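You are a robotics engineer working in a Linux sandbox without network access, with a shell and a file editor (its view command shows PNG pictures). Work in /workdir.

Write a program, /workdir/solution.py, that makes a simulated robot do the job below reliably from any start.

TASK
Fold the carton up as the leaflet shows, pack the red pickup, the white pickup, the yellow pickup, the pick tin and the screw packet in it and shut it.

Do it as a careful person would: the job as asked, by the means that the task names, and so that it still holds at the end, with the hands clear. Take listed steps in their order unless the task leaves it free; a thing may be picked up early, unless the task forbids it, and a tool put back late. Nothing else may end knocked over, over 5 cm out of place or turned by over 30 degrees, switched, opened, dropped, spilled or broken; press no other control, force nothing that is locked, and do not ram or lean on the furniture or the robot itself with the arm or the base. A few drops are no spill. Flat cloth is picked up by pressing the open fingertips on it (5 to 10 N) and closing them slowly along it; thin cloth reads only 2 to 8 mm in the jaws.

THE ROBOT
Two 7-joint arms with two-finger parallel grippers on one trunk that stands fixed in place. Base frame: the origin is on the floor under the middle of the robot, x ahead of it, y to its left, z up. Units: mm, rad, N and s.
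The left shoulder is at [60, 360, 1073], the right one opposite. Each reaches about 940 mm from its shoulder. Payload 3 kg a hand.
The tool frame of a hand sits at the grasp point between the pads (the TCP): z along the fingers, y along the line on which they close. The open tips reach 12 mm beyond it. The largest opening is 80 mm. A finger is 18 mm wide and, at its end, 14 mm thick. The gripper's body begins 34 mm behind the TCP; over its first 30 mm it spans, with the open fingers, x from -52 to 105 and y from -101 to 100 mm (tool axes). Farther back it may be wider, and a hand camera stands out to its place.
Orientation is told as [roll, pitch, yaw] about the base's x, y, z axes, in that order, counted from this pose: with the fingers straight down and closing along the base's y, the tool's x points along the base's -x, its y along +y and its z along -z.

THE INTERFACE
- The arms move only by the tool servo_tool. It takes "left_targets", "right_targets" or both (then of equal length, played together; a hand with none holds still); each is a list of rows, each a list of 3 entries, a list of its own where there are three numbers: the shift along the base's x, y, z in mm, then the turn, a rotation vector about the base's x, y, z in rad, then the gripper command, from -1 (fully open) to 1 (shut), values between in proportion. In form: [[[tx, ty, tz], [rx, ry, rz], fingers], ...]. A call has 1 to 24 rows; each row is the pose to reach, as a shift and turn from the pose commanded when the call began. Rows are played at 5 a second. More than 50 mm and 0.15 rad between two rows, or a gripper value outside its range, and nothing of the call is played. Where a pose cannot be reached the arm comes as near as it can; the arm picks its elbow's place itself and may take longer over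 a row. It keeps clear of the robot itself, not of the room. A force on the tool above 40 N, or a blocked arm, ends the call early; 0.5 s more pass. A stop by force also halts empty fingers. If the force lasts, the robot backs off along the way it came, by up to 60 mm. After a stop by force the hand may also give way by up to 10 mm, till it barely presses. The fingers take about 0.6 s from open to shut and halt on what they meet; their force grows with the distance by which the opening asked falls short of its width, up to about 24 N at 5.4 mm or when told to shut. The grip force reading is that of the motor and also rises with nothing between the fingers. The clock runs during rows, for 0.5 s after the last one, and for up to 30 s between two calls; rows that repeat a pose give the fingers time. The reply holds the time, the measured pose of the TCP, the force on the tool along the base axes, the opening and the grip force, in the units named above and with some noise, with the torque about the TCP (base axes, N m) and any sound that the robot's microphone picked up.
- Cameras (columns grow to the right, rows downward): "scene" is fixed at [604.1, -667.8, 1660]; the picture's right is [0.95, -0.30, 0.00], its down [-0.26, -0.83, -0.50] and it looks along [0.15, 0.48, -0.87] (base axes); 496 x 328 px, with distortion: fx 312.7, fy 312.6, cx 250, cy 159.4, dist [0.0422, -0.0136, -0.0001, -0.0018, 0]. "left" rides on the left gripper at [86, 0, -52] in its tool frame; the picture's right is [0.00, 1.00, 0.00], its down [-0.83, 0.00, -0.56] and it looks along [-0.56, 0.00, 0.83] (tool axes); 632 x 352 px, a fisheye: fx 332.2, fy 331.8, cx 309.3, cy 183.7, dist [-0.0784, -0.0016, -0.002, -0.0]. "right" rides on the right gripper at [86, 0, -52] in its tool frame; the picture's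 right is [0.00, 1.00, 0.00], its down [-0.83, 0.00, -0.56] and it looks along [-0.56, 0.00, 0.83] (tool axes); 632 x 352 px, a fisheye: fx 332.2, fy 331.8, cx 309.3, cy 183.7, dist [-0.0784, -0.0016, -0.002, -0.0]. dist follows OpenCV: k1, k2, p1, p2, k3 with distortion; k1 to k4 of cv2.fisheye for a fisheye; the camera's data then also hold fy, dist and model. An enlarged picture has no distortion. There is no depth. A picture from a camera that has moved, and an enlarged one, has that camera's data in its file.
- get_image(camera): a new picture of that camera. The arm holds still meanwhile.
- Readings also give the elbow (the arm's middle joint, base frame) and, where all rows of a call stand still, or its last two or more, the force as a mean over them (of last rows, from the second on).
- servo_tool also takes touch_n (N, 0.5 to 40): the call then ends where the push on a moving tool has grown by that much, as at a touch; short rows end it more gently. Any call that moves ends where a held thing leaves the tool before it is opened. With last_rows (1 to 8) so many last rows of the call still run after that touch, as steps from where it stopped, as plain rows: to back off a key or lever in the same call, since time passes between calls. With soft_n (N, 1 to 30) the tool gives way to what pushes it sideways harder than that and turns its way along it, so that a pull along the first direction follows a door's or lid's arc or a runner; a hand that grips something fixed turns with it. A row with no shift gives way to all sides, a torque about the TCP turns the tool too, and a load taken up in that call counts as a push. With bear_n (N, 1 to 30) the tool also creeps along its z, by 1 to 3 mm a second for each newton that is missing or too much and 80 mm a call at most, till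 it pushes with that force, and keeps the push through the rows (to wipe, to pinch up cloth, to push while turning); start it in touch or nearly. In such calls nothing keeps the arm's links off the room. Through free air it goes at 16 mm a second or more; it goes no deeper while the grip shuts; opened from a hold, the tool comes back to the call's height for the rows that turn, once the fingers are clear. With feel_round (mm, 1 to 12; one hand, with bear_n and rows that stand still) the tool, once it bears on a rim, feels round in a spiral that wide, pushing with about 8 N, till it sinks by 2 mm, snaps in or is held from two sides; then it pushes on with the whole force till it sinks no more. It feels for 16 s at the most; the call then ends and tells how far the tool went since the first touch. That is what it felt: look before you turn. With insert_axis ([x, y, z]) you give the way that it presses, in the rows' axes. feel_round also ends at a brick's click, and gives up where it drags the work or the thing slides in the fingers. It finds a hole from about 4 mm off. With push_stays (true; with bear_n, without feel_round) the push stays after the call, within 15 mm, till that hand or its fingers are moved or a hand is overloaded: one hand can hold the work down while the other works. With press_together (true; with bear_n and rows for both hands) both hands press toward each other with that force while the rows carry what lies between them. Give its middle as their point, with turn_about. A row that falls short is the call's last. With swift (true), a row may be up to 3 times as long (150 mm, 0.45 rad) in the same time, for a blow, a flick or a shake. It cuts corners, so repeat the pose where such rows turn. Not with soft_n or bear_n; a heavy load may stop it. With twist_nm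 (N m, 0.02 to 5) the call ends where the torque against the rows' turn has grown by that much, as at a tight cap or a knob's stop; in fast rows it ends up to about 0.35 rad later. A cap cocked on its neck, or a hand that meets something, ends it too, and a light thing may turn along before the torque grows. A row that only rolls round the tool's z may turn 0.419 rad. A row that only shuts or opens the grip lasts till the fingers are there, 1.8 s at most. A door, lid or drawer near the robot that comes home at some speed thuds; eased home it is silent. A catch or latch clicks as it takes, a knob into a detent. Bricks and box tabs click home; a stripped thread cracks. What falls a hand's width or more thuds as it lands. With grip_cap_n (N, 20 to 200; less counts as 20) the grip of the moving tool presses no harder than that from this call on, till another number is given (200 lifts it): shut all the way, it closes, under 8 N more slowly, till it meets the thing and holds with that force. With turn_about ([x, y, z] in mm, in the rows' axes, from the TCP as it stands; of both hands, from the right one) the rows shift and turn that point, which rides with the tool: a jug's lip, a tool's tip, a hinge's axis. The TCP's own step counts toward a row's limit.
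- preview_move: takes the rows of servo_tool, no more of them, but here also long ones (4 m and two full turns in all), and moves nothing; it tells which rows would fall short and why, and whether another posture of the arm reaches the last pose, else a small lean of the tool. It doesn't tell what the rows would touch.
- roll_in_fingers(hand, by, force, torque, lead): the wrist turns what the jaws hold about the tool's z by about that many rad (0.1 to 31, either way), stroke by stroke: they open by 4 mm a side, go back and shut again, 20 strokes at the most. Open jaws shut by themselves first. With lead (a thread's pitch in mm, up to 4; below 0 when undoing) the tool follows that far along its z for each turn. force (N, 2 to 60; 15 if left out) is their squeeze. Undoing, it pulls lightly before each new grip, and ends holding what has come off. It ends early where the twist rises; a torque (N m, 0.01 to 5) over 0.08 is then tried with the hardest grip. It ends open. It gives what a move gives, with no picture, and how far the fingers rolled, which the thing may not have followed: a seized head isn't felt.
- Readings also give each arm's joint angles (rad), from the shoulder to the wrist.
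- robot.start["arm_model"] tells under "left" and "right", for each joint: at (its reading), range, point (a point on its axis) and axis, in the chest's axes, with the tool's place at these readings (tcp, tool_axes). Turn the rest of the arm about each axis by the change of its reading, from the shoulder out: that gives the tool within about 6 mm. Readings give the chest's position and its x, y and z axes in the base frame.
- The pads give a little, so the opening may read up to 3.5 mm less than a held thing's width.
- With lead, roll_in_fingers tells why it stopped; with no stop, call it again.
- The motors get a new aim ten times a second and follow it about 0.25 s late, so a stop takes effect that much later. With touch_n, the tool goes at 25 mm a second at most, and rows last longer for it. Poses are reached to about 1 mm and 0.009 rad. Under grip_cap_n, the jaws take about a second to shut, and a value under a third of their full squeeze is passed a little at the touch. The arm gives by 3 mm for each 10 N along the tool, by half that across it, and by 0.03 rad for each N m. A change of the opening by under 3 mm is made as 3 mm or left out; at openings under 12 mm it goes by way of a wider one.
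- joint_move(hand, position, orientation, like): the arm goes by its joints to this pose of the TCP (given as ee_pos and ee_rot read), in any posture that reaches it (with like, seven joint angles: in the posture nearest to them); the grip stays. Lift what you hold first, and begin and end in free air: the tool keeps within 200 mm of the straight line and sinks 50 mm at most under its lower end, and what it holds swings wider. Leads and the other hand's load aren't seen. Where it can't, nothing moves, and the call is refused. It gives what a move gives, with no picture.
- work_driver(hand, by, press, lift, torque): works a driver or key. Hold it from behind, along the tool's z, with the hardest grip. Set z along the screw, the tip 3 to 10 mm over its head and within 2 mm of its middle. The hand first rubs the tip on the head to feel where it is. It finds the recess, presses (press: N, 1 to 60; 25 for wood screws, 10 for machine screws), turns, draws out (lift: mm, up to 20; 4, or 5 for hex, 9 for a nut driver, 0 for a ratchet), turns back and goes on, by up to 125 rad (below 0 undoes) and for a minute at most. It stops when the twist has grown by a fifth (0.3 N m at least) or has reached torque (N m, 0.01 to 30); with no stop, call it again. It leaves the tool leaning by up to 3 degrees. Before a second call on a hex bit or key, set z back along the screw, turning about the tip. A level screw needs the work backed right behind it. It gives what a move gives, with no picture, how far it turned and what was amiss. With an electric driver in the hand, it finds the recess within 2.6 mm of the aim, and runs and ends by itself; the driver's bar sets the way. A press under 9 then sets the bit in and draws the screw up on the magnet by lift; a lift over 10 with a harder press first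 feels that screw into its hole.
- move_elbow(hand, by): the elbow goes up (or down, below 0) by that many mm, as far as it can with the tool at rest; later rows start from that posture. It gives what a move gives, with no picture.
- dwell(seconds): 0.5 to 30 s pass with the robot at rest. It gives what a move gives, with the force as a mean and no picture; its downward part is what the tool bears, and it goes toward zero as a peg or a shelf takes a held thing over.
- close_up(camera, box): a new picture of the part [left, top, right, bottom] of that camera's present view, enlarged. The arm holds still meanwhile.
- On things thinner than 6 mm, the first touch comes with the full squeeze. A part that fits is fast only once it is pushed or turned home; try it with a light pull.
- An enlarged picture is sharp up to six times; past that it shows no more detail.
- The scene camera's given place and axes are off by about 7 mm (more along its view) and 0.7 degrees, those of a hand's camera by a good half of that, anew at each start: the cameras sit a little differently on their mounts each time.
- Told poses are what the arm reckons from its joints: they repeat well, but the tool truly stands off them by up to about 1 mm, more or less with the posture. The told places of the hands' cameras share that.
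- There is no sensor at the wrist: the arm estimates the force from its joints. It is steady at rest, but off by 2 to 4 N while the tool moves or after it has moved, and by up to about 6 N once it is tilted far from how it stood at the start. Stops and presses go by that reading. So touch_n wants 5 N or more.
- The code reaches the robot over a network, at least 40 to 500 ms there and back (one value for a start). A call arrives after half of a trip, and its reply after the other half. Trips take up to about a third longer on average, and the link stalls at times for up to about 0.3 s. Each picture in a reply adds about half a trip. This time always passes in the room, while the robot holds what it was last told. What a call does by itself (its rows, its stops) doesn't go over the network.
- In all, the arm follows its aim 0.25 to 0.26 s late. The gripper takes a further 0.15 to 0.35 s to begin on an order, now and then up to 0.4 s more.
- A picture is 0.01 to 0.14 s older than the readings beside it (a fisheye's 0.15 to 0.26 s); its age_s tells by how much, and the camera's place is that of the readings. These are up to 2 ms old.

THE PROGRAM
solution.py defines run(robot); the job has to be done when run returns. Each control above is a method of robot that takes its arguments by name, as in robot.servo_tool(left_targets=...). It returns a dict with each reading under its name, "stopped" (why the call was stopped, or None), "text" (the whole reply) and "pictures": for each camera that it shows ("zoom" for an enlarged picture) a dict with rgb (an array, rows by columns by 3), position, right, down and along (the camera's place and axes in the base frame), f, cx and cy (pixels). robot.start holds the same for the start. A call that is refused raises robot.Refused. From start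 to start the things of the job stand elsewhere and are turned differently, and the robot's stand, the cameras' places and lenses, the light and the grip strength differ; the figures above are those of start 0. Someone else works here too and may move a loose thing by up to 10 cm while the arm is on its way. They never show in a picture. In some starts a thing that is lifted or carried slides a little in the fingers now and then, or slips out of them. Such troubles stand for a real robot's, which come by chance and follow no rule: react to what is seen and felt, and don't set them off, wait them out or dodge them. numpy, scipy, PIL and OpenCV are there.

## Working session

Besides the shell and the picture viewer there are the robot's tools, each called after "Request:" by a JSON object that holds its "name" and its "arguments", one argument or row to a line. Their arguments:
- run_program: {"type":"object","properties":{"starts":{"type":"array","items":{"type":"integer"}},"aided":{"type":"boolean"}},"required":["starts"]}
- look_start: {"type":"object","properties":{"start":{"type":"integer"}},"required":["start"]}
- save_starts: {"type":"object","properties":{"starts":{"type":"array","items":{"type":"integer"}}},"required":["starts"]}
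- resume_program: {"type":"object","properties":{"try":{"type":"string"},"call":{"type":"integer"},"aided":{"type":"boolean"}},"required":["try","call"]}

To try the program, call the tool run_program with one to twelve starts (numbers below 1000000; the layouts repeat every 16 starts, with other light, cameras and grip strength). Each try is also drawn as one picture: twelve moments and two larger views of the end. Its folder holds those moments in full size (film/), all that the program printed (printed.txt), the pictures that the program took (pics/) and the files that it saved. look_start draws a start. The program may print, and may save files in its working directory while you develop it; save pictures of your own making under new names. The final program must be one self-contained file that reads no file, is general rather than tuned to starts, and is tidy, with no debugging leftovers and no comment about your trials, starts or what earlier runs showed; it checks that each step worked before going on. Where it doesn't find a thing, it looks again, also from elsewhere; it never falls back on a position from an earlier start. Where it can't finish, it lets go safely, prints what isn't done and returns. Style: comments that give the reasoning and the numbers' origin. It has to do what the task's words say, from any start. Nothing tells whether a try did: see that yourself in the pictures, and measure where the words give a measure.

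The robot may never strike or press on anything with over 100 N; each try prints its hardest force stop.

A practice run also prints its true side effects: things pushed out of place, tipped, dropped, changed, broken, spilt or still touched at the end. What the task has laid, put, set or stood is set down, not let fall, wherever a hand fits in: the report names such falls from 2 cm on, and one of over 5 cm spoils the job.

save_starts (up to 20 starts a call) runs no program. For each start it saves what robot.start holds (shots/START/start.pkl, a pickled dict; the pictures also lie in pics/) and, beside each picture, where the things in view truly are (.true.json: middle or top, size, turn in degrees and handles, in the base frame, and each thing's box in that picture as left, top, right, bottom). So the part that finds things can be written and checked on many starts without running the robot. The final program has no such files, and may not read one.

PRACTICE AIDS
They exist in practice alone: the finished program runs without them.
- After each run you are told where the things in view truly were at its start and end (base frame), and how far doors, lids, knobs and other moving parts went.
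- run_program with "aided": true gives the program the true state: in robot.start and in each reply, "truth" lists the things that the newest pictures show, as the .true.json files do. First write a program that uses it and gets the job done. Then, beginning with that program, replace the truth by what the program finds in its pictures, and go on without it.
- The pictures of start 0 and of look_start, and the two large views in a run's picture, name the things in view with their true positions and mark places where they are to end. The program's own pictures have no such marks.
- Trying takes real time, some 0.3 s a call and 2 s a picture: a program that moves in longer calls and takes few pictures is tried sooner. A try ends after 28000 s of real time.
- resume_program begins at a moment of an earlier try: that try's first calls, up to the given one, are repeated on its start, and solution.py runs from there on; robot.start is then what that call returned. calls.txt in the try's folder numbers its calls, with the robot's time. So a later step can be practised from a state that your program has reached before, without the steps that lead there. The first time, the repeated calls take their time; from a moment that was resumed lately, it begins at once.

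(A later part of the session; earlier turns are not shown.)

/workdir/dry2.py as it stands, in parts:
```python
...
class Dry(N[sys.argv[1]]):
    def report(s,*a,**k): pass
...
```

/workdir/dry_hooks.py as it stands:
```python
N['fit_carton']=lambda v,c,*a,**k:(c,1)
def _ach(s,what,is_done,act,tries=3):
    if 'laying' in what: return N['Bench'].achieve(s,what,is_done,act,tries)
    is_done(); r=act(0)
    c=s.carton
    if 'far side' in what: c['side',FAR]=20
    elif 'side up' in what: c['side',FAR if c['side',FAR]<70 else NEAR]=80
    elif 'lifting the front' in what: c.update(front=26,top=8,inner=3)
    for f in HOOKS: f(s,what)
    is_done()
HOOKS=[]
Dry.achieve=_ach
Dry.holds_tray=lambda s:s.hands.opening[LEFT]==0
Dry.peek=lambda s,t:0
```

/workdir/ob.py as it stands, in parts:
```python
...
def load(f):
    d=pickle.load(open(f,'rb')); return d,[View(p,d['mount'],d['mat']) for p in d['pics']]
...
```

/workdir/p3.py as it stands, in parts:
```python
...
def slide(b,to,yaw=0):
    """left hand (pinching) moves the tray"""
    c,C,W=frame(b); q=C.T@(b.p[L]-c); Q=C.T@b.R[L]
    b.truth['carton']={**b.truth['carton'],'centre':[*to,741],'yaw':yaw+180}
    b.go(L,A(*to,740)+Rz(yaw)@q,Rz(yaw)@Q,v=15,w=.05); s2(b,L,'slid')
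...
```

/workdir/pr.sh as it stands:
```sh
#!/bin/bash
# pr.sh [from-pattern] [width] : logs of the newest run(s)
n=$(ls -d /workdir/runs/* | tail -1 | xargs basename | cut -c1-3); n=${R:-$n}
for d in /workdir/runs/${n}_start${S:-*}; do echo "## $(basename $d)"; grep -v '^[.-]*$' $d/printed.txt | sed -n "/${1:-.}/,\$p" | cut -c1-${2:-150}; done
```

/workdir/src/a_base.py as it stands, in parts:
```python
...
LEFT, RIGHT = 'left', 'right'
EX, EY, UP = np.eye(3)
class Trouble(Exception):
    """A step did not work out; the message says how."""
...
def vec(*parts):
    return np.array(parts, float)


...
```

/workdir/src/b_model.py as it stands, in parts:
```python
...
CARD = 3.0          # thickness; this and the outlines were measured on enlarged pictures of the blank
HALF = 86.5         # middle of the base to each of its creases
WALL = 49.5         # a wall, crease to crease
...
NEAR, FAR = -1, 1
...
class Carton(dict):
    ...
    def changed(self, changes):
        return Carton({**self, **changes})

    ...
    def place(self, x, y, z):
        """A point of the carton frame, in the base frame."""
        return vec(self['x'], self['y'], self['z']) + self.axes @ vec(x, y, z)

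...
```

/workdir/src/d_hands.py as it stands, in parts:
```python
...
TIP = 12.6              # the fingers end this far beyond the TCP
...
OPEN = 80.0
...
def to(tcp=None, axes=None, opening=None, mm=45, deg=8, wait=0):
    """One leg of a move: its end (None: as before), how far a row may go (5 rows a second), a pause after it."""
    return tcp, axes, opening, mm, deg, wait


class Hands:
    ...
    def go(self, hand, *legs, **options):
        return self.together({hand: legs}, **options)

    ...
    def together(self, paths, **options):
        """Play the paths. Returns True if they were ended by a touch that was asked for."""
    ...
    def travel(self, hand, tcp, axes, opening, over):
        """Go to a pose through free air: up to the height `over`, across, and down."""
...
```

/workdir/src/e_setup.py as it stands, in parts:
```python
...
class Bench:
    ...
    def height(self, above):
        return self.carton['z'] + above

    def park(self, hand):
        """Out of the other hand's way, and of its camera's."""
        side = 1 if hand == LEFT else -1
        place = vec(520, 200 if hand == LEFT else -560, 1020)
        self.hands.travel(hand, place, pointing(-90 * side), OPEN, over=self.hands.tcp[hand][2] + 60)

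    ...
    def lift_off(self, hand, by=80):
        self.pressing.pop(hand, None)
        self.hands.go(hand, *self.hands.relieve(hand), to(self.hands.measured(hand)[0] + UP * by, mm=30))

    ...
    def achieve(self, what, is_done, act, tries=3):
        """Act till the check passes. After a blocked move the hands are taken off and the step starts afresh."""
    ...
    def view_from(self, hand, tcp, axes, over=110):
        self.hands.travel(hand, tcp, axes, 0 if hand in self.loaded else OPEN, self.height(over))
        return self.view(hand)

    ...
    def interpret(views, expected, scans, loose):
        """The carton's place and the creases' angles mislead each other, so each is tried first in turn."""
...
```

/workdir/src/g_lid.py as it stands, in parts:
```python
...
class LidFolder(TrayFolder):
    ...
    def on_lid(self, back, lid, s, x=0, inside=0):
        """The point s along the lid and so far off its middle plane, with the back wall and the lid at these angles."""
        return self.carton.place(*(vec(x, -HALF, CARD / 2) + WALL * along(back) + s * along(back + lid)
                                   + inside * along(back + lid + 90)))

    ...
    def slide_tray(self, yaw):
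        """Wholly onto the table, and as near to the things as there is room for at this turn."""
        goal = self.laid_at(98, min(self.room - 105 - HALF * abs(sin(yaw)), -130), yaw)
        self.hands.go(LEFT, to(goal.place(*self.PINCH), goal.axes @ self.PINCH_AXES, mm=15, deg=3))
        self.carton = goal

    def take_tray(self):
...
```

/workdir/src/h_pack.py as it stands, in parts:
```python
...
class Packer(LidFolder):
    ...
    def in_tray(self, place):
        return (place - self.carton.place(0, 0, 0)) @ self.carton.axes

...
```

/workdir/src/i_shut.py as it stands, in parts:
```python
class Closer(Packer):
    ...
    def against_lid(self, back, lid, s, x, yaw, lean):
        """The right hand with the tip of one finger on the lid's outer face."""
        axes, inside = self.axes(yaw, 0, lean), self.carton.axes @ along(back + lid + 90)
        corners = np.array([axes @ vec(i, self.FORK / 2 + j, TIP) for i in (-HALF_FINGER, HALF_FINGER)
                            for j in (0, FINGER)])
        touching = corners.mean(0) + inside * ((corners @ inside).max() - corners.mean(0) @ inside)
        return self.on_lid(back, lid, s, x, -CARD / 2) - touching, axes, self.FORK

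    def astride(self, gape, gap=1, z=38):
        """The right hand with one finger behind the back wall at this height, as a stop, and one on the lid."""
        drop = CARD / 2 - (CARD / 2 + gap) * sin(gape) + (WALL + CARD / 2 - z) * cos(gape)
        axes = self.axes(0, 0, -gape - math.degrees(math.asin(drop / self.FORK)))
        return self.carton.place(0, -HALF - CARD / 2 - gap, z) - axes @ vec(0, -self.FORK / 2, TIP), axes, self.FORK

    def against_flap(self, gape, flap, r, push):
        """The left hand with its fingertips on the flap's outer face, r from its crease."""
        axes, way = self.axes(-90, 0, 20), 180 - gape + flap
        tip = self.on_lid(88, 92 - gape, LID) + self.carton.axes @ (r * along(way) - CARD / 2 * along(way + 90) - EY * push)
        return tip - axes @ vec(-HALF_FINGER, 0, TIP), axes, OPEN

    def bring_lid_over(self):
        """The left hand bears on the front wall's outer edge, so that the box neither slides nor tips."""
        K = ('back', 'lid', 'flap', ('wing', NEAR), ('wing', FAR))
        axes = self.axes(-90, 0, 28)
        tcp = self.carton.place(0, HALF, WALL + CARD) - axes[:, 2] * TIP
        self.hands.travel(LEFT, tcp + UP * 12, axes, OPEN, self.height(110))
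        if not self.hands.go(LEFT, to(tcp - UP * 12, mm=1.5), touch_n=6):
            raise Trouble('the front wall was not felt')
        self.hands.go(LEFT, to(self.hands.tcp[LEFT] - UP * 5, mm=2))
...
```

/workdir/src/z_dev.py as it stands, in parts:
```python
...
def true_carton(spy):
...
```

Request:
{"name": "resume_program", "arguments": {
  "try": "078_start10",
  "call": 424,
  "aided": true
}}

```text
start 10: the program ran to its end; ended at 1036 s after 50 calls; force stops 0; side effects: none; picture: runs/079_start10/film.png
truly, at the start (base frame, mm): carton middle [724.0, -227.0, 741.0], turned 170.0 degrees; red pickup middle [694.0, 89.0, 758.0], turned 105.0 degrees; carton inside top [724.0, -229.0, 743.0], turned 170.0 degrees; white pickup middle [749.0, 108.0, 758.0], turned 96.0 degrees; yellow pickup middle [805.0, 126.0, 758.0], turned 103.0 degrees; pick tin middle [886.0, 95.0, 757.0], turned 111.0 degrees; screw packet middle [871.0, 173.0, 757.0], turned 95.0 degrees; grey t-shirt middle [715.0, 356.0, 781.0], its own corners (two of the hem, then the upper outer ends) [[579.0, 400.0, 742.0], [715.0, 374.0, 741.0], [629.0, 279.0, 743.0], [645.0, 434.0, 741.0]], the middle of its top edge [854.0, 347.0, 749.0], 13% lying open; carton right side middle [615.0, -207.0, 741.0], turned to 0.0 degrees (shut 90.0, open 0.0); carton right front ear middle [635.0, -97.0, 741.0], turned to -0.0 degrees (shut 90.0, open 0.0); carton right back ear middle [595.0, -316.0, 741.0], turned to 0.0 degrees (shut 90.0, open 0.0); carton front wall middle [744.0, -118.0, 741.0], turned to -0.0 degrees (shut 90.0, open 0.0); carton wall top middle [749.0, -91.0, 741.0], turned to -0.0 degrees (shut 90.0, open 0.0); packing board middle [795.0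, 118.0, 744.0], turned 101.0 degrees; carton back wall middle [704.0, -337.0, 741.0], turned to -0.0 degrees (shut 90.0, open 0.0); carton inner wall middle [754.0, -64.0, 741.0], turned to 0.0 degrees (shut 90.0, open 0.0)
truly, at the end (base frame, mm): carton middle [626.0, -128.0, 741.0], turned 179.0 degrees; carton right side middle [540.0, -126.0, 766.0], turned to 90.3 degrees (shut 90.0, open 0.0); carton right lid wing middle [547.0, -131.0, 768.0], turned to 98.2 degrees (shut 90.0, open 0.0); carton wall top middle [628.0, -45.0, 791.0], turned to 87.0 degrees (shut 90.0, open 0.0); carton lid middle [626.0, -135.0, 787.0], turned to 94.7 degrees (shut 90.0, open 0.0); carton inner wall middle [628.0, -49.0, 767.0], turned to 92.1 degrees (shut 90.0, open 0.0); carton front wall middle [628.0, -42.0, 766.0], turned to 89.4 degrees (shut 90.0, open 0.0); carton back wall middle [624.0, -216.0, 766.0], turned to 87.6 degrees (shut 90.0, open 0.0); carton left side middle [712.0, -130.0, 766.0], turned to 91.0 degrees (shut 90.0, open 0.0); packing board middle [795.0, 118.0, 744.0], turned 101.0 degrees
truly, parts that move: carton right side turns from 90 (shut) to 0 (open) degrees: 0 at the start, 0 to 91.1 on the way, 90.3 at the end; carton right front ear turns from 90 (shut) to 0 (open) degrees: -0 at the start, -0 to 89.6 on the way, 89.6 at the end; carton right back ear turns from 90 (shut) to 0 (open) degrees: 0 at the start, 0 to 95.5 on the way, 89.5 at the end; carton front wall turns from 90 (shut) to 0 (open) degrees: -0 at the start, -0 to 89.9 on the way, 89.4 at the end; carton wall top turns from 90 (shut) to 0 (open) degrees: -0 at the start, -0 to 88 on the way, 87 at the end; carton back wall turns from 90 (shut) to 0 (open) degrees: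 -0 at the start, -0 to 90.7 on the way, 87.6 at the end; carton inner wall turns from 90 (shut) to 0 (open) degrees: 0 at the start, 0 to 92.5 on the way, 92.1 at the end; carton left side turns from 90 (shut) to 0 (open) degrees: 91.1 at the start, 91 to 91.1 on the way, 91 at the end
1 0
   peek last2 e[-1 1 0] F[-1 1 -0] w80 BA88 LI95 FL85 Wn98 Wf98 d -1 1 0
== end call 474 t1035
---------------------------------------------------------------------------------------------------------------------------------------------------------------------------------------------------------------------------------------------------------------------------------------------------------------------------------------------------------------------------------------------------------------------------------------------------------------------------------------------------------------------------------------------------------------------------------------------------------------------------------------------------------------------------------------------------------------------------------------------------------------------------------------------------------------------------------------------------------------------------------------------------------------------------------------------------------------------------------------------------------------------------------------------------------------------------------------------------------------------------------------------------------------------------------------------------------------------------------------------------------------------------------------------------------------------------------------------------------------------------------------------------------------------------------------------------------------------------------------------------------------------------------------------------------------------------------------------------------------------------------------------------------------------------------------------------------------------------------------------------------------------------------------------------------------------------------------------------------------------------------------------------------------------------------------------------------------------------------------------------------------------------------------------------------------------------------------------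---------------------------------------------------------------------------------------------------------------------------------------------------------------------------------------------------------------------------------------------------------------------------------------------------------------------------------------------------------------------------------------------------
```

```bash
cd /workdir; ./pr.sh . 150 | grep -v "thing\|foot"
```

```text
## 079_start10
restored 078_start10 shut
== shut call 424 t956
   steady e[0 -1 5] F[-2 2 11] w80 BA35 LI-1 FL56 Wn99 Wf98 d -1 -3 0
   raised e[-0 0 0] F[-0 -3 3] w76 BA91 LI20 FL56 Wn99 Wf98 d 0 -4 0
   turned e[-0 0 0] F[1 -2 2] w76 BA91 LI23 FL56 Wn99 Wf98 d 0 -4 0
   slid e[-1 0 1] F[0 -2 6] w76 BA91 LI38 FL56 Wn98 Wf98 d 0 -4 0
   47 e[-0 -1 1] F[0 -4 3] w76 BA91 LI42 FL56 Wn98 Wf98 d 0 -4 0
   40 e[-0 0 1] F[-0 -4 3] w76 BA91 LI49 FL56 Wn98 Wf98 d 0 -3 0
   32 e[-0 -0 1] F[0 -3 4] w76 BA91 LI56 FL56 Wn98 Wf98 d -1 -2 0
   26 e[-0 0 1] F[-0 -3 4] w76 BA91 LI61 FL56 Wn98 Wf98 d -1 0 0
   22 e[0 1 1] F[-0 -2 3] w76 BA91 LI66 FL56 Wn98 Wf98 d -1 0 0
   peek before e[0 1 1] F[0 -0 4] w76 BA91 LI65 FL56 Wn98 Wf98 d -1 0 0
   72 e[0 -0 1] F[-1 2 3] w80 BA90 LI66 FL82 Wn98 Wf98 d -1 0 0
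   88 e[-0 0 0] F[0 2 2] w80 BA87 LI71 FL95 Wn98 Wf98 d -1 0 0
   103 e[0 0 0] F[-0 2 1] w80 BA87 LI70 FL113 Wn98 Wf98 d 0 0 0
   17 e[-0 -0 0] F[-1 -3 3] w76 BA87 LI77 FL113 Wn98 Wf98 d -1 0 0
   17 e[0 -0 0] F[1 3 1] w80 d -1 0 0
   13 e[-0 -1 1] F[-1 -2 3] w76 BA87 LI80 FL112 Wn98 Wf98 d -1 0 0
   13 e[-0 0 -0] F[2 3 0] w80 d -1 0 0
   10 e[-0 -0 1] F[-2 -4 3] w76 BA87 LI82 FL112 Wn98 Wf98 d -1 0 0
   10 e[0 0 -1] F[2 4 1] w80 d -1 0 0
   left off e[-0 0 1] F[-1 -2 2] w76 BA87 LI83 FL92 Wn98 Wf98 d -1 1 0
   peek tucked e[-0 0 1] F[-2 -2 2] w76 BA87 LI83 FL92 Wn98 Wf98 d -1 1 0
   4 e[-1 1 1] F[-1 -2 4] w76 BA87 LI87 FL91 Wn98 Wf98 d -1 1 0
   -1 e[-0 1 1] F[-1 -2 2] w76 BA88 LI92 FL88 Wn98 Wf98 d -1 1 0
   -4 e[-1 0 1] F[-0 -1 4] w76 BA88 LI95 FL88 Wn98 Wf98 d -1 1 0
   -7 e[-1 1 4] F[-2 -1 8] w76 BA89 LI94 FL88 Wn98 Wf98 d -1 1 0
   off e[-0 0 -0] F[-0 0 -1] w76 BA88 LI95 FL85 Wn98 Wf98 d -1 1 0
   peek home e[-0 -0 1] F[-0 1 -1] w76 BA88 LI95 FL85 Wn98 Wf98 d -1 1 0
== last call 458 t1016
   peek last0 e[-1 1 0] F[-1 0 0] w80 BA88 LI95 FL85 Wn98 Wf98 d -1 1 0
   peek last1 e[-1 1 0] F[-1 0 0] w80 BA88 LI95 FL85 Wn98 Wf98 d -1 1 0
   peek last2 e[-1 1 0] F[-1 1 -0] w80 BA88 LI95 FL85 Wn98 Wf98 d -1 1 0
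== end call 474 t1035
```

```bash
cd /workdir; python - <<'E'
import pickle,cv2,numpy as np
ims=[pickle.load(open(f'runs/079_start10/peek_{t}.pkl','rb'))['pic']['rgb'] for t in('before','tucked','home','last0','last1','last2')]
cv2.imwrite('v/a.png',np.vstack([np.hstack(ims[i:i+2]) for i in(0,2,4)])[...,::-1])
E
```

```text
(no output)
```

View /workdir/v/a.png

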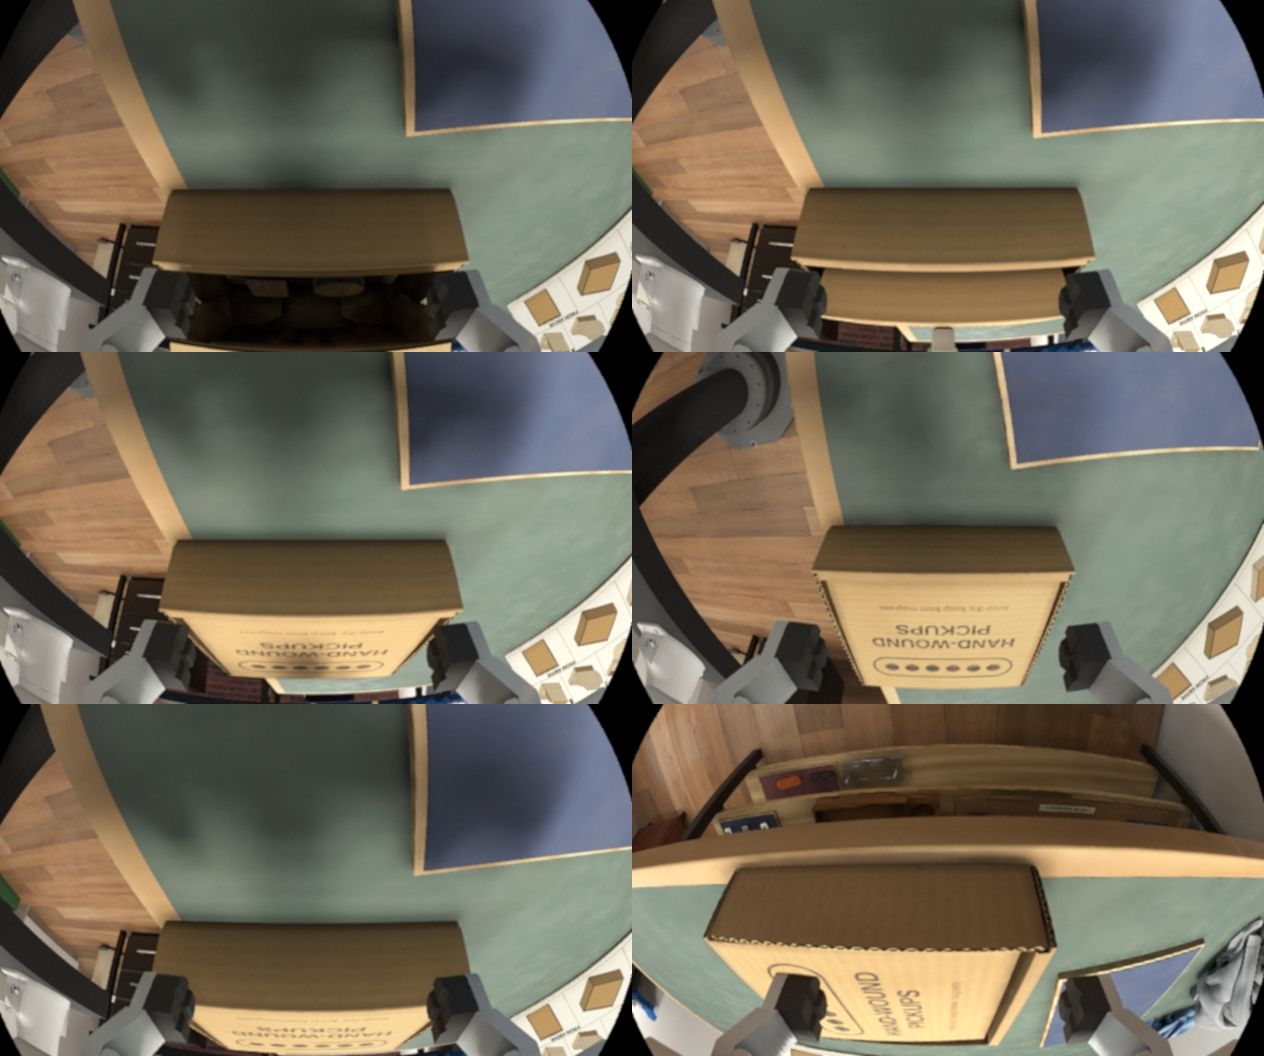

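```bash
cd /workdir
python - <<'E'
s=open('src/i_shut.py').read()
a=s.index("    def bring_lid_over"); 
s=s[:a]+'''    def gape(self):
        return 180 - self.carton['back'] - self.carton['lid']

    def bring_lid_over(self):
        """The left hand bears on the front wall's outer edge meanwhile, so that the box neither slides nor tips."""
        axes = self.axes(-90, 0, 28)
        tcp = self.carton.place(0, HALF, WALL + CARD) - axes[:, 2] * TIP
        self.hands.travel(LEFT, tcp + UP * 12, axes, OPEN, self.height(110))
        if not self.hands.go(LEFT, to(tcp - UP * 12, mm=1.5), touch_n=6):
            raise Trouble('the front wall was not felt')
        self.hands.go(LEFT, to(self.hands.tcp[LEFT] - UP * 5, mm=2))
        self.report('steady', LEFT, K)
        # Both fingers raise the lid near its end. Then the hand turns about one of them, which slides down the lid
        # till the other is behind the back wall.
        back, lid = self.carton['back'] - 4, self.carton['lid']
        tcp, axes, _ = self.against_lid(back, lid, 142, -45, 90, -48)
        self.hands.travel(RIGHT, tcp - axes[:, 2] * 50, axes, self.FORK, self.height(260))
        self.hands.go(RIGHT, to(tcp, mm=15), *[to(*self.against_lid(*k, 142, -45, 90, -48), mm=12)
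                                               for k in np.linspace((back, lid), (88, 22), 7)])
        self.report('raised', RIGHT, K)
        self.hands.go(RIGHT, *[to(*self.against_lid(88, 22 + 4 * t, 142, -45 * (1 - t), 90 * (1 - t), -48), mm=12)
                               for t in np.linspace(0, 1, 7)],
                      *[to(*self.against_lid(89, 26 + 14 * t, 142 - 72 * t, 0, 0, -48 - 3 * t), mm=8)
                        for t in np.linspace(0, 1, 5)], to(*self.astride(47, 6, 42), mm=4, deg=2.3))
        self.report('47', RIGHT, K)
        self.lift_off(LEFT, 8)
        self.hands.go(LEFT, to(self.carton.place(0, 150, 90), self.axes(-90, 0, 20)))

    def tuck_flap(self):
        """With the lid low, the left hand bends the flap past square, and follows it down behind the front wall."""
        self.hands.go(RIGHT, *[to(*self.astride(*k), mm=3, deg=2.3)
                               for k in ((40, 5, 41), (32, 4, 40), (26, 2, 39), (22, 1, 38))])
        self.report('22', RIGHT, K)
        self.hands.travel(LEFT, *self.against_flap(22, 56, 32, -20), self.height(90))
        self.hands.go(LEFT, *[to(*self.against_flap(22, flap, 32, push), mm=3)
                              for flap, push in ((56, 0), (72, 2), (88, 4), (103, 6))])
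        self.report('bent', LEFT, K)
        stages = (17, 101, 33), (13, 98, 24), (10, 92, 17)
        self.hands.together({RIGHT: [to(*self.astride(gape - 1.5), mm=2, deg=1.7) for gape, *_ in stages],
                             LEFT: [to(*self.against_flap(*k, 6), mm=2) for k in stages]})
        self.report('in', RIGHT, K)
        tcp = self.hands.tcp[LEFT]
        self.hands.go(LEFT, to(tcp + self.carton.axes @ vec(0, 25, 4), mm=3), to(tcp + self.carton.axes @ vec(0, 75, 24)))
        self.report('left off', RIGHT, K)

    def close_lid(self, _):
        gape = self.gape()
        if gape > 50:
            self.bring_lid_over()
        else:       # it has stuck part way
            tcp, axes, _ = self.astride(gape + 6, 6, 42)
            self.hands.travel(RIGHT, tcp - axes[:, 2] * 40, axes, self.FORK, self.height(200))
            self.hands.go(RIGHT, to(tcp, mm=5))
        if gape > 11:       # under that, the flap's end is below the wall's top
            self.tuck_flap()
        self.hands.go(RIGHT, *[to(*self.astride(*k), mm=2, deg=1.7) for k in ((4, 1), (-1, 2), (-3, 3))], to(wait=1))
        self.report('home', RIGHT, K)
        tcp = self.hands.tcp[RIGHT]
        self.hands.go(RIGHT, to(tcp + self.carton.axes @ vec(0, -5, 10), mm=2),
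                      to(tcp + self.carton.axes @ vec(0, -15, 70), mm=10))
        self.report('off', RIGHT, K)

    def is_shut(self):
        """Seen from the side, a lid that stands off shows against the mat. It may have sprung back to any angle."""
        self.park(LEFT)
        view = self.view_from(RIGHT, self.carton.place(-70, -20, 260), self.axes(0), over=260)
        self.carton, share = max((self.interpret([view], self.carton.changed({'back': back}), {'lid': (-4, 96)}, ['back'])
                                  for back in (88, 76, 62, 48, 36)), key=lambda result: result[1])
        self.peek(view, share)
        if share < 0.5:
            raise Trouble('the carton does not look as it should')
        return self.gape() < 3.5

    def shut(self):
        self.take_tray()        # packing may have nudged it
        self.slide_tray(0)
        self.hands.go(LEFT, to(opening=30, wait=0.6), to(self.hands.tcp[LEFT] + UP * 60, mm=15))
        self.achieve('shutting the lid', self.is_shut, self.close_lid)
        self.park(RIGHT)
K = ('back', 'lid', 'flap', ('wing', NEAR), ('wing', FAR))
'''
open('src/i_shut.py','w').write(s)
E
cat > src/x_try.py <<'E'


class Try(Closer):
    def peek(self, v, share):
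        t = true_carton(self.spy); c = self.carton
        pickle.dump(dict(pic=v.picture, mount=v.mount, mat=self.mat[RIGHT], prior=dict(self.carton), true=t and dict(t)), open(f'peek_{self.spy.n}.pkl', 'wb'))
        self.report(f'peek{self.spy.n} q{share:.2f} back {c["back"]:.0f} lid {c["lid"]:.0f} /', RIGHT, K)
E
python - <<'E'
s=open('/workdir/dry_hooks.py').read()
s+="\nDry.peek=lambda s,*t:0\nDry.interpret=lambda s,v,c,*a:(s.carton,1)\n_go=N['Hands'].go\nN['Hands'].go=lambda s,*a,**k:_go(s,*a,**k) or 'touch_n' in k\n"
open('/workdir/dry_hooks.py','w').write(s)
E
./dr Try "tray lid shut" "629 -177 0 -72" "629 -130 0 70" | cut -c1-200; ./mk Try "shut end"
```

```text
dry 29 calls 86 s [98, -177, 0]
dry 29 calls 85 s [98, -130, 0]
```

Request:
{"name": "resume_program", "arguments": {
  "try": "078_start10",
  "call": 424,
  "aided": true
}}

```text
start 10: the program ran to its end; ended at 1048 s after 35 calls; force stops 0; side effects: none; picture: runs/080_start10/film.png
truly, at the start (base frame, mm): carton middle [724.0, -227.0, 741.0], turned 170.0 degrees; red pickup middle [694.0, 89.0, 758.0], turned 105.0 degrees; carton inside top [724.0, -229.0, 743.0], turned 170.0 degrees; white pickup middle [749.0, 108.0, 758.0], turned 96.0 degrees; yellow pickup middle [805.0, 126.0, 758.0], turned 103.0 degrees; pick tin middle [886.0, 95.0, 757.0], turned 111.0 degrees; screw packet middle [871.0, 173.0, 757.0], turned 95.0 degrees; grey t-shirt middle [715.0, 356.0, 781.0], its own corners (two of the hem, then the upper outer ends) [[579.0, 400.0, 742.0], [715.0, 374.0, 741.0], [629.0, 279.0, 743.0], [645.0, 434.0, 741.0]], the middle of its top edge [854.0, 347.0, 749.0], 13% lying open; carton right side middle [615.0, -207.0, 741.0], turned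 to 0.0 degrees (shut 90.0, open 0.0); carton right front ear middle [635.0, -97.0, 741.0], turned to -0.0 degrees (shut 90.0, open 0.0); carton right back ear middle [595.0, -316.0, 741.0], turned to 0.0 degrees (shut 90.0, open 0.0); carton front wall middle [744.0, -118.0, 741.0], turned to -0.0 degrees (shut 90.0, open 0.0); carton wall top middle [749.0, -91.0, 741.0], turned to -0.0 degrees (shut 90.0, open 0.0); packing board middle [795.0, 118.0, 744.0], turned 101.0 degrees; carton back wall middle [704.0, -337.0, 741.0], turned to -0.0 degrees (shut 90.0, open 0.0); carton inner wall middle [754.0, -64.0, 741.0], turned to 0.0 degrees (shut 90.0, open 0.0)
truly, at the end (base frame, mm): carton middle [630.0, -127.0, 741.0], turned 180.0 degrees; red pickup middle [588.0, -104.0, 752.0], turned 89.0 degrees; carton inside top [630.0, -128.0, 743.0], turned 180.0 degrees; white pickup middle [625.0, -103.0, 752.0], turned 89.0 degrees; yellow pickup middle [666.0, -105.0, 752.0], turned 89.0 degrees; pick tin middle [655.0, -176.0, 751.0], turned 148.0 degrees; screw packet middle [589.0, -175.0, 751.0], turned 89.0 degrees; grey t-shirt middle [715.0, 356.0, 781.0], its own corners (two of the hem, then the upper outer ends) [[579.0, 400.0, 742.0], [715.0, 374.0, 741.0], [629.0, 279.0, 743.0], [645.0, 434.0, 741.0]], the middle of its top edge [854.0, 347.0, 749.0], 13% lying open; carton wall top middle [630.0, -43.0, 791.0], turned to 86.2 degrees (shut 90.0, open 0.0); carton front wall middle [630.0, -40.0, 766.0], turned to 89.4 degrees (shut 90.0, open 0.0); carton inner wall middle [630.0, -47.0, 767.0], turned to 92.9 degrees (shut 90.0, open 0.0); packing board middle [795.0, 118.0, 744.0], turned 101.0 degrees; carton right side middle [543.0, -126.0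, 766.0], turned to 90.3 degrees (shut 90.0, open 0.0); carton right lid wing middle [550.0, -130.0, 770.0], turned to 98.5 degrees (shut 90.0, open 0.0); carton lid middle [630.0, -133.0, 789.0], turned to 93.0 degrees (shut 90.0, open 0.0); carton right back ear middle [570.0, -208.0, 766.0], turned to 94.1 degrees (shut 90.0, open 0.0)
truly, parts that move: carton right side turns from 90 (shut) to 0 (open) degrees: 0 at the start, 0 to 90.4 on the way, 90.3 at the end; carton right front ear turns from 90 (shut) to 0 (open) degrees: -0 at the start, -0 to -0 on the way, -0 at the end; carton right back ear turns from 90 (shut) to 0 (open) degrees: 0 at the start, 0 to 95.5 on the way, 94.1 at the end; carton front wall turns from 90 (shut) to 0 (open) degrees: -0 at the start, -0 to 89.6 on the way, 89.4 at the end; carton wall top turns from 90 (shut) to 0 (open) degrees: -0 at the start, -0 to 87.1 on the way, 86.2 at the end; carton back wall turns from 90 (shut) to 0 (open) degrees: -0 at the start, -0 to 90.7 on the way, 87.9 at the end; carton inner wall turns from 90 (shut) to 0 (open) degrees: 0 at the start, 0 to 93.4 on the way, 92.9 at the end; carton left back ear turns from 90 (shut) to 0 (open) degrees: 94.1 at the start, 94 to 94.2 on the way, 94.2 at the end
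1 back 87 lid 92 / e[-1 -0 1] F[0 0 0] w80 BA89 LI93 FL87 Wn98 Wf98 d 1 -2 0
== end call 459 t1048
---------------------------------------------------------------------------------------------------------------------------------------------------------------------------------------------------------------------------------------------------------------------------------------------------------------------------------------------------------------------------------------------------------------------------------------------------------------------------------------------------------------------------------------------------------------------------------------------------------------------------------------------------------------------------------------------------------------------------------------------------------------------------------------------------------------------------------------------------------------------------------------------------------------------------------------------------------------------------------------------------------------------------------------------------------------------------------------------------------------------------------------------------------------------------------------------------------------------------------------------------------------------------------------------------------------------------------------------------------------------------------------------------------------------------------------------------------------------------------------------------------------------------------------------------------------------------------------------------------------------------------------------------------------------------------------------------------------------------------------------------------------------------------------------------------------------------------------------------------------------------------------------------------------------------------------------------------------------------------------------------------------------------------------------------------------------------------------------------------------------------------------------------------------------------------------------------------------------------------------------------------------------------------------------------------------------------------------------------------------------------------------------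---------------------------------------------------------------------------------------------------
```

```bash
cd /workdir; ./pr.sh . 150 | grep -v "thing\|foot"
```

```text
## 080_start10
restored 079_start10 shut
== shut call 424 t956
  see428 l q0.73 626 -131 -1.4 err 0.1 1.5 -0.4 BA26/35
   peek437 q0.83 back 34 lid -1 / e[-1 0 0] F[0 1 1] w80 BA35 LI-1 FL56 Wn99 Wf98 d 1 -2 0
   steady e[0 -1 5] F[-2 1 12] w80 BA35 LI-1 FL56 Wn99 Wf98 d 1 -2 0
   raised e[-0 -0 1] F[0 -4 2] w76 BA91 LI18 FL56 Wn99 Wf98 d 1 -2 0
   47 e[-0 -1 0] F[-0 -3 2] w76 BA91 LI41 FL56 Wn98 Wf98 d 1 -2 0
   22 e[-1 -0 1] F[-0 -2 4] w76 BA91 LI64 FL56 Wn98 Wf98 d 1 3 -1
   bent e[-0 -1 -0] F[1 3 -0] w80 BA91 LI61 FL118 Wn98 Wf98 d 1 3 0
   in e[0 -1 3] F[-2 -5 6] w76 BA91 LI75 FL122 Wn98 Wf98 d 2 3 0
   left off e[-0 0 1] F[-0 -2 3] w76 BA91 LI79 FL96 Wn98 Wf98 d 2 3 0
   home e[-1 1 1] F[0 0 2] w76 BA89 LI93 FL87 Wn98 Wf98 d 2 3 0
   off e[-0 0 1] F[-1 -0 0] w76 BA89 LI93 FL87 Wn98 Wf98 d 2 3 0
   peek458 q0.91 back 87 lid 92 / e[-1 -0 1] F[0 0 0] w80 BA89 LI93 FL87 Wn98 Wf98 d 1 -2 0
== end call 459 t1048
```

```bash
cd /workdir; python - <<'E'
def sub(f,a,b):
    s=open(f).read(); assert s.count(a)==1,(f,a,s.count(a)); open(f,'w').write(s.replace(a,b))
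h='src/i_shut.py'
s=open(h).read(); a=s.index("    def astride"); b=s.index("    def against_flap")
s=s[:a]+'''    def astride(self, gape, gap=1.5):
        """The right hand with one finger on the lid, and one as a stop behind the back wall, `gap` from it.

        The first keeps to one spot of the lid, since it would drag the box along sooner than slide.
        """
        spot = self.on_lid(90, 90 - gape, 70, 0, -CARD / 2)
        span = self.in_tray(spot)[1] + HALF + CARD / 2 + gap
        axes = self.axes(0, 0, -math.degrees(math.acos(span / self.FORK)))
        return spot - axes @ vec(0, self.FORK / 2, TIP), axes, self.FORK

'''+s[b:]
open(h,'w').write(s)
sub(h,"self.astride(47, 6, 42), mm=4","self.astride(47), mm=2.5")
sub(h,"""*[to(*self.astride(*k), mm=3, deg=2.3)
                               for k in ((40, 5, 41), (32, 4, 40), (26, 2, 39), (22, 1, 38))])""","*[to(*self.astride(gape), mm=3, deg=2.3) for gape in (40, 34, 28, 22)])")
sub(h,"self.astride(gape + 6, 6, 42)","self.astride(gape + 6, 3)")
sub(h,"((4, 1), (-1, 2), (-3, 3))","((4, 1.5), (0, 2), (-2.5, 3))")
E
./mk Try "survey lay_blank calibrate_left fold_sides fold_ears stand_sides fold_front fold_back start_wings fold_wings fold_flap pack shut end"
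```

```text
(no output)
```

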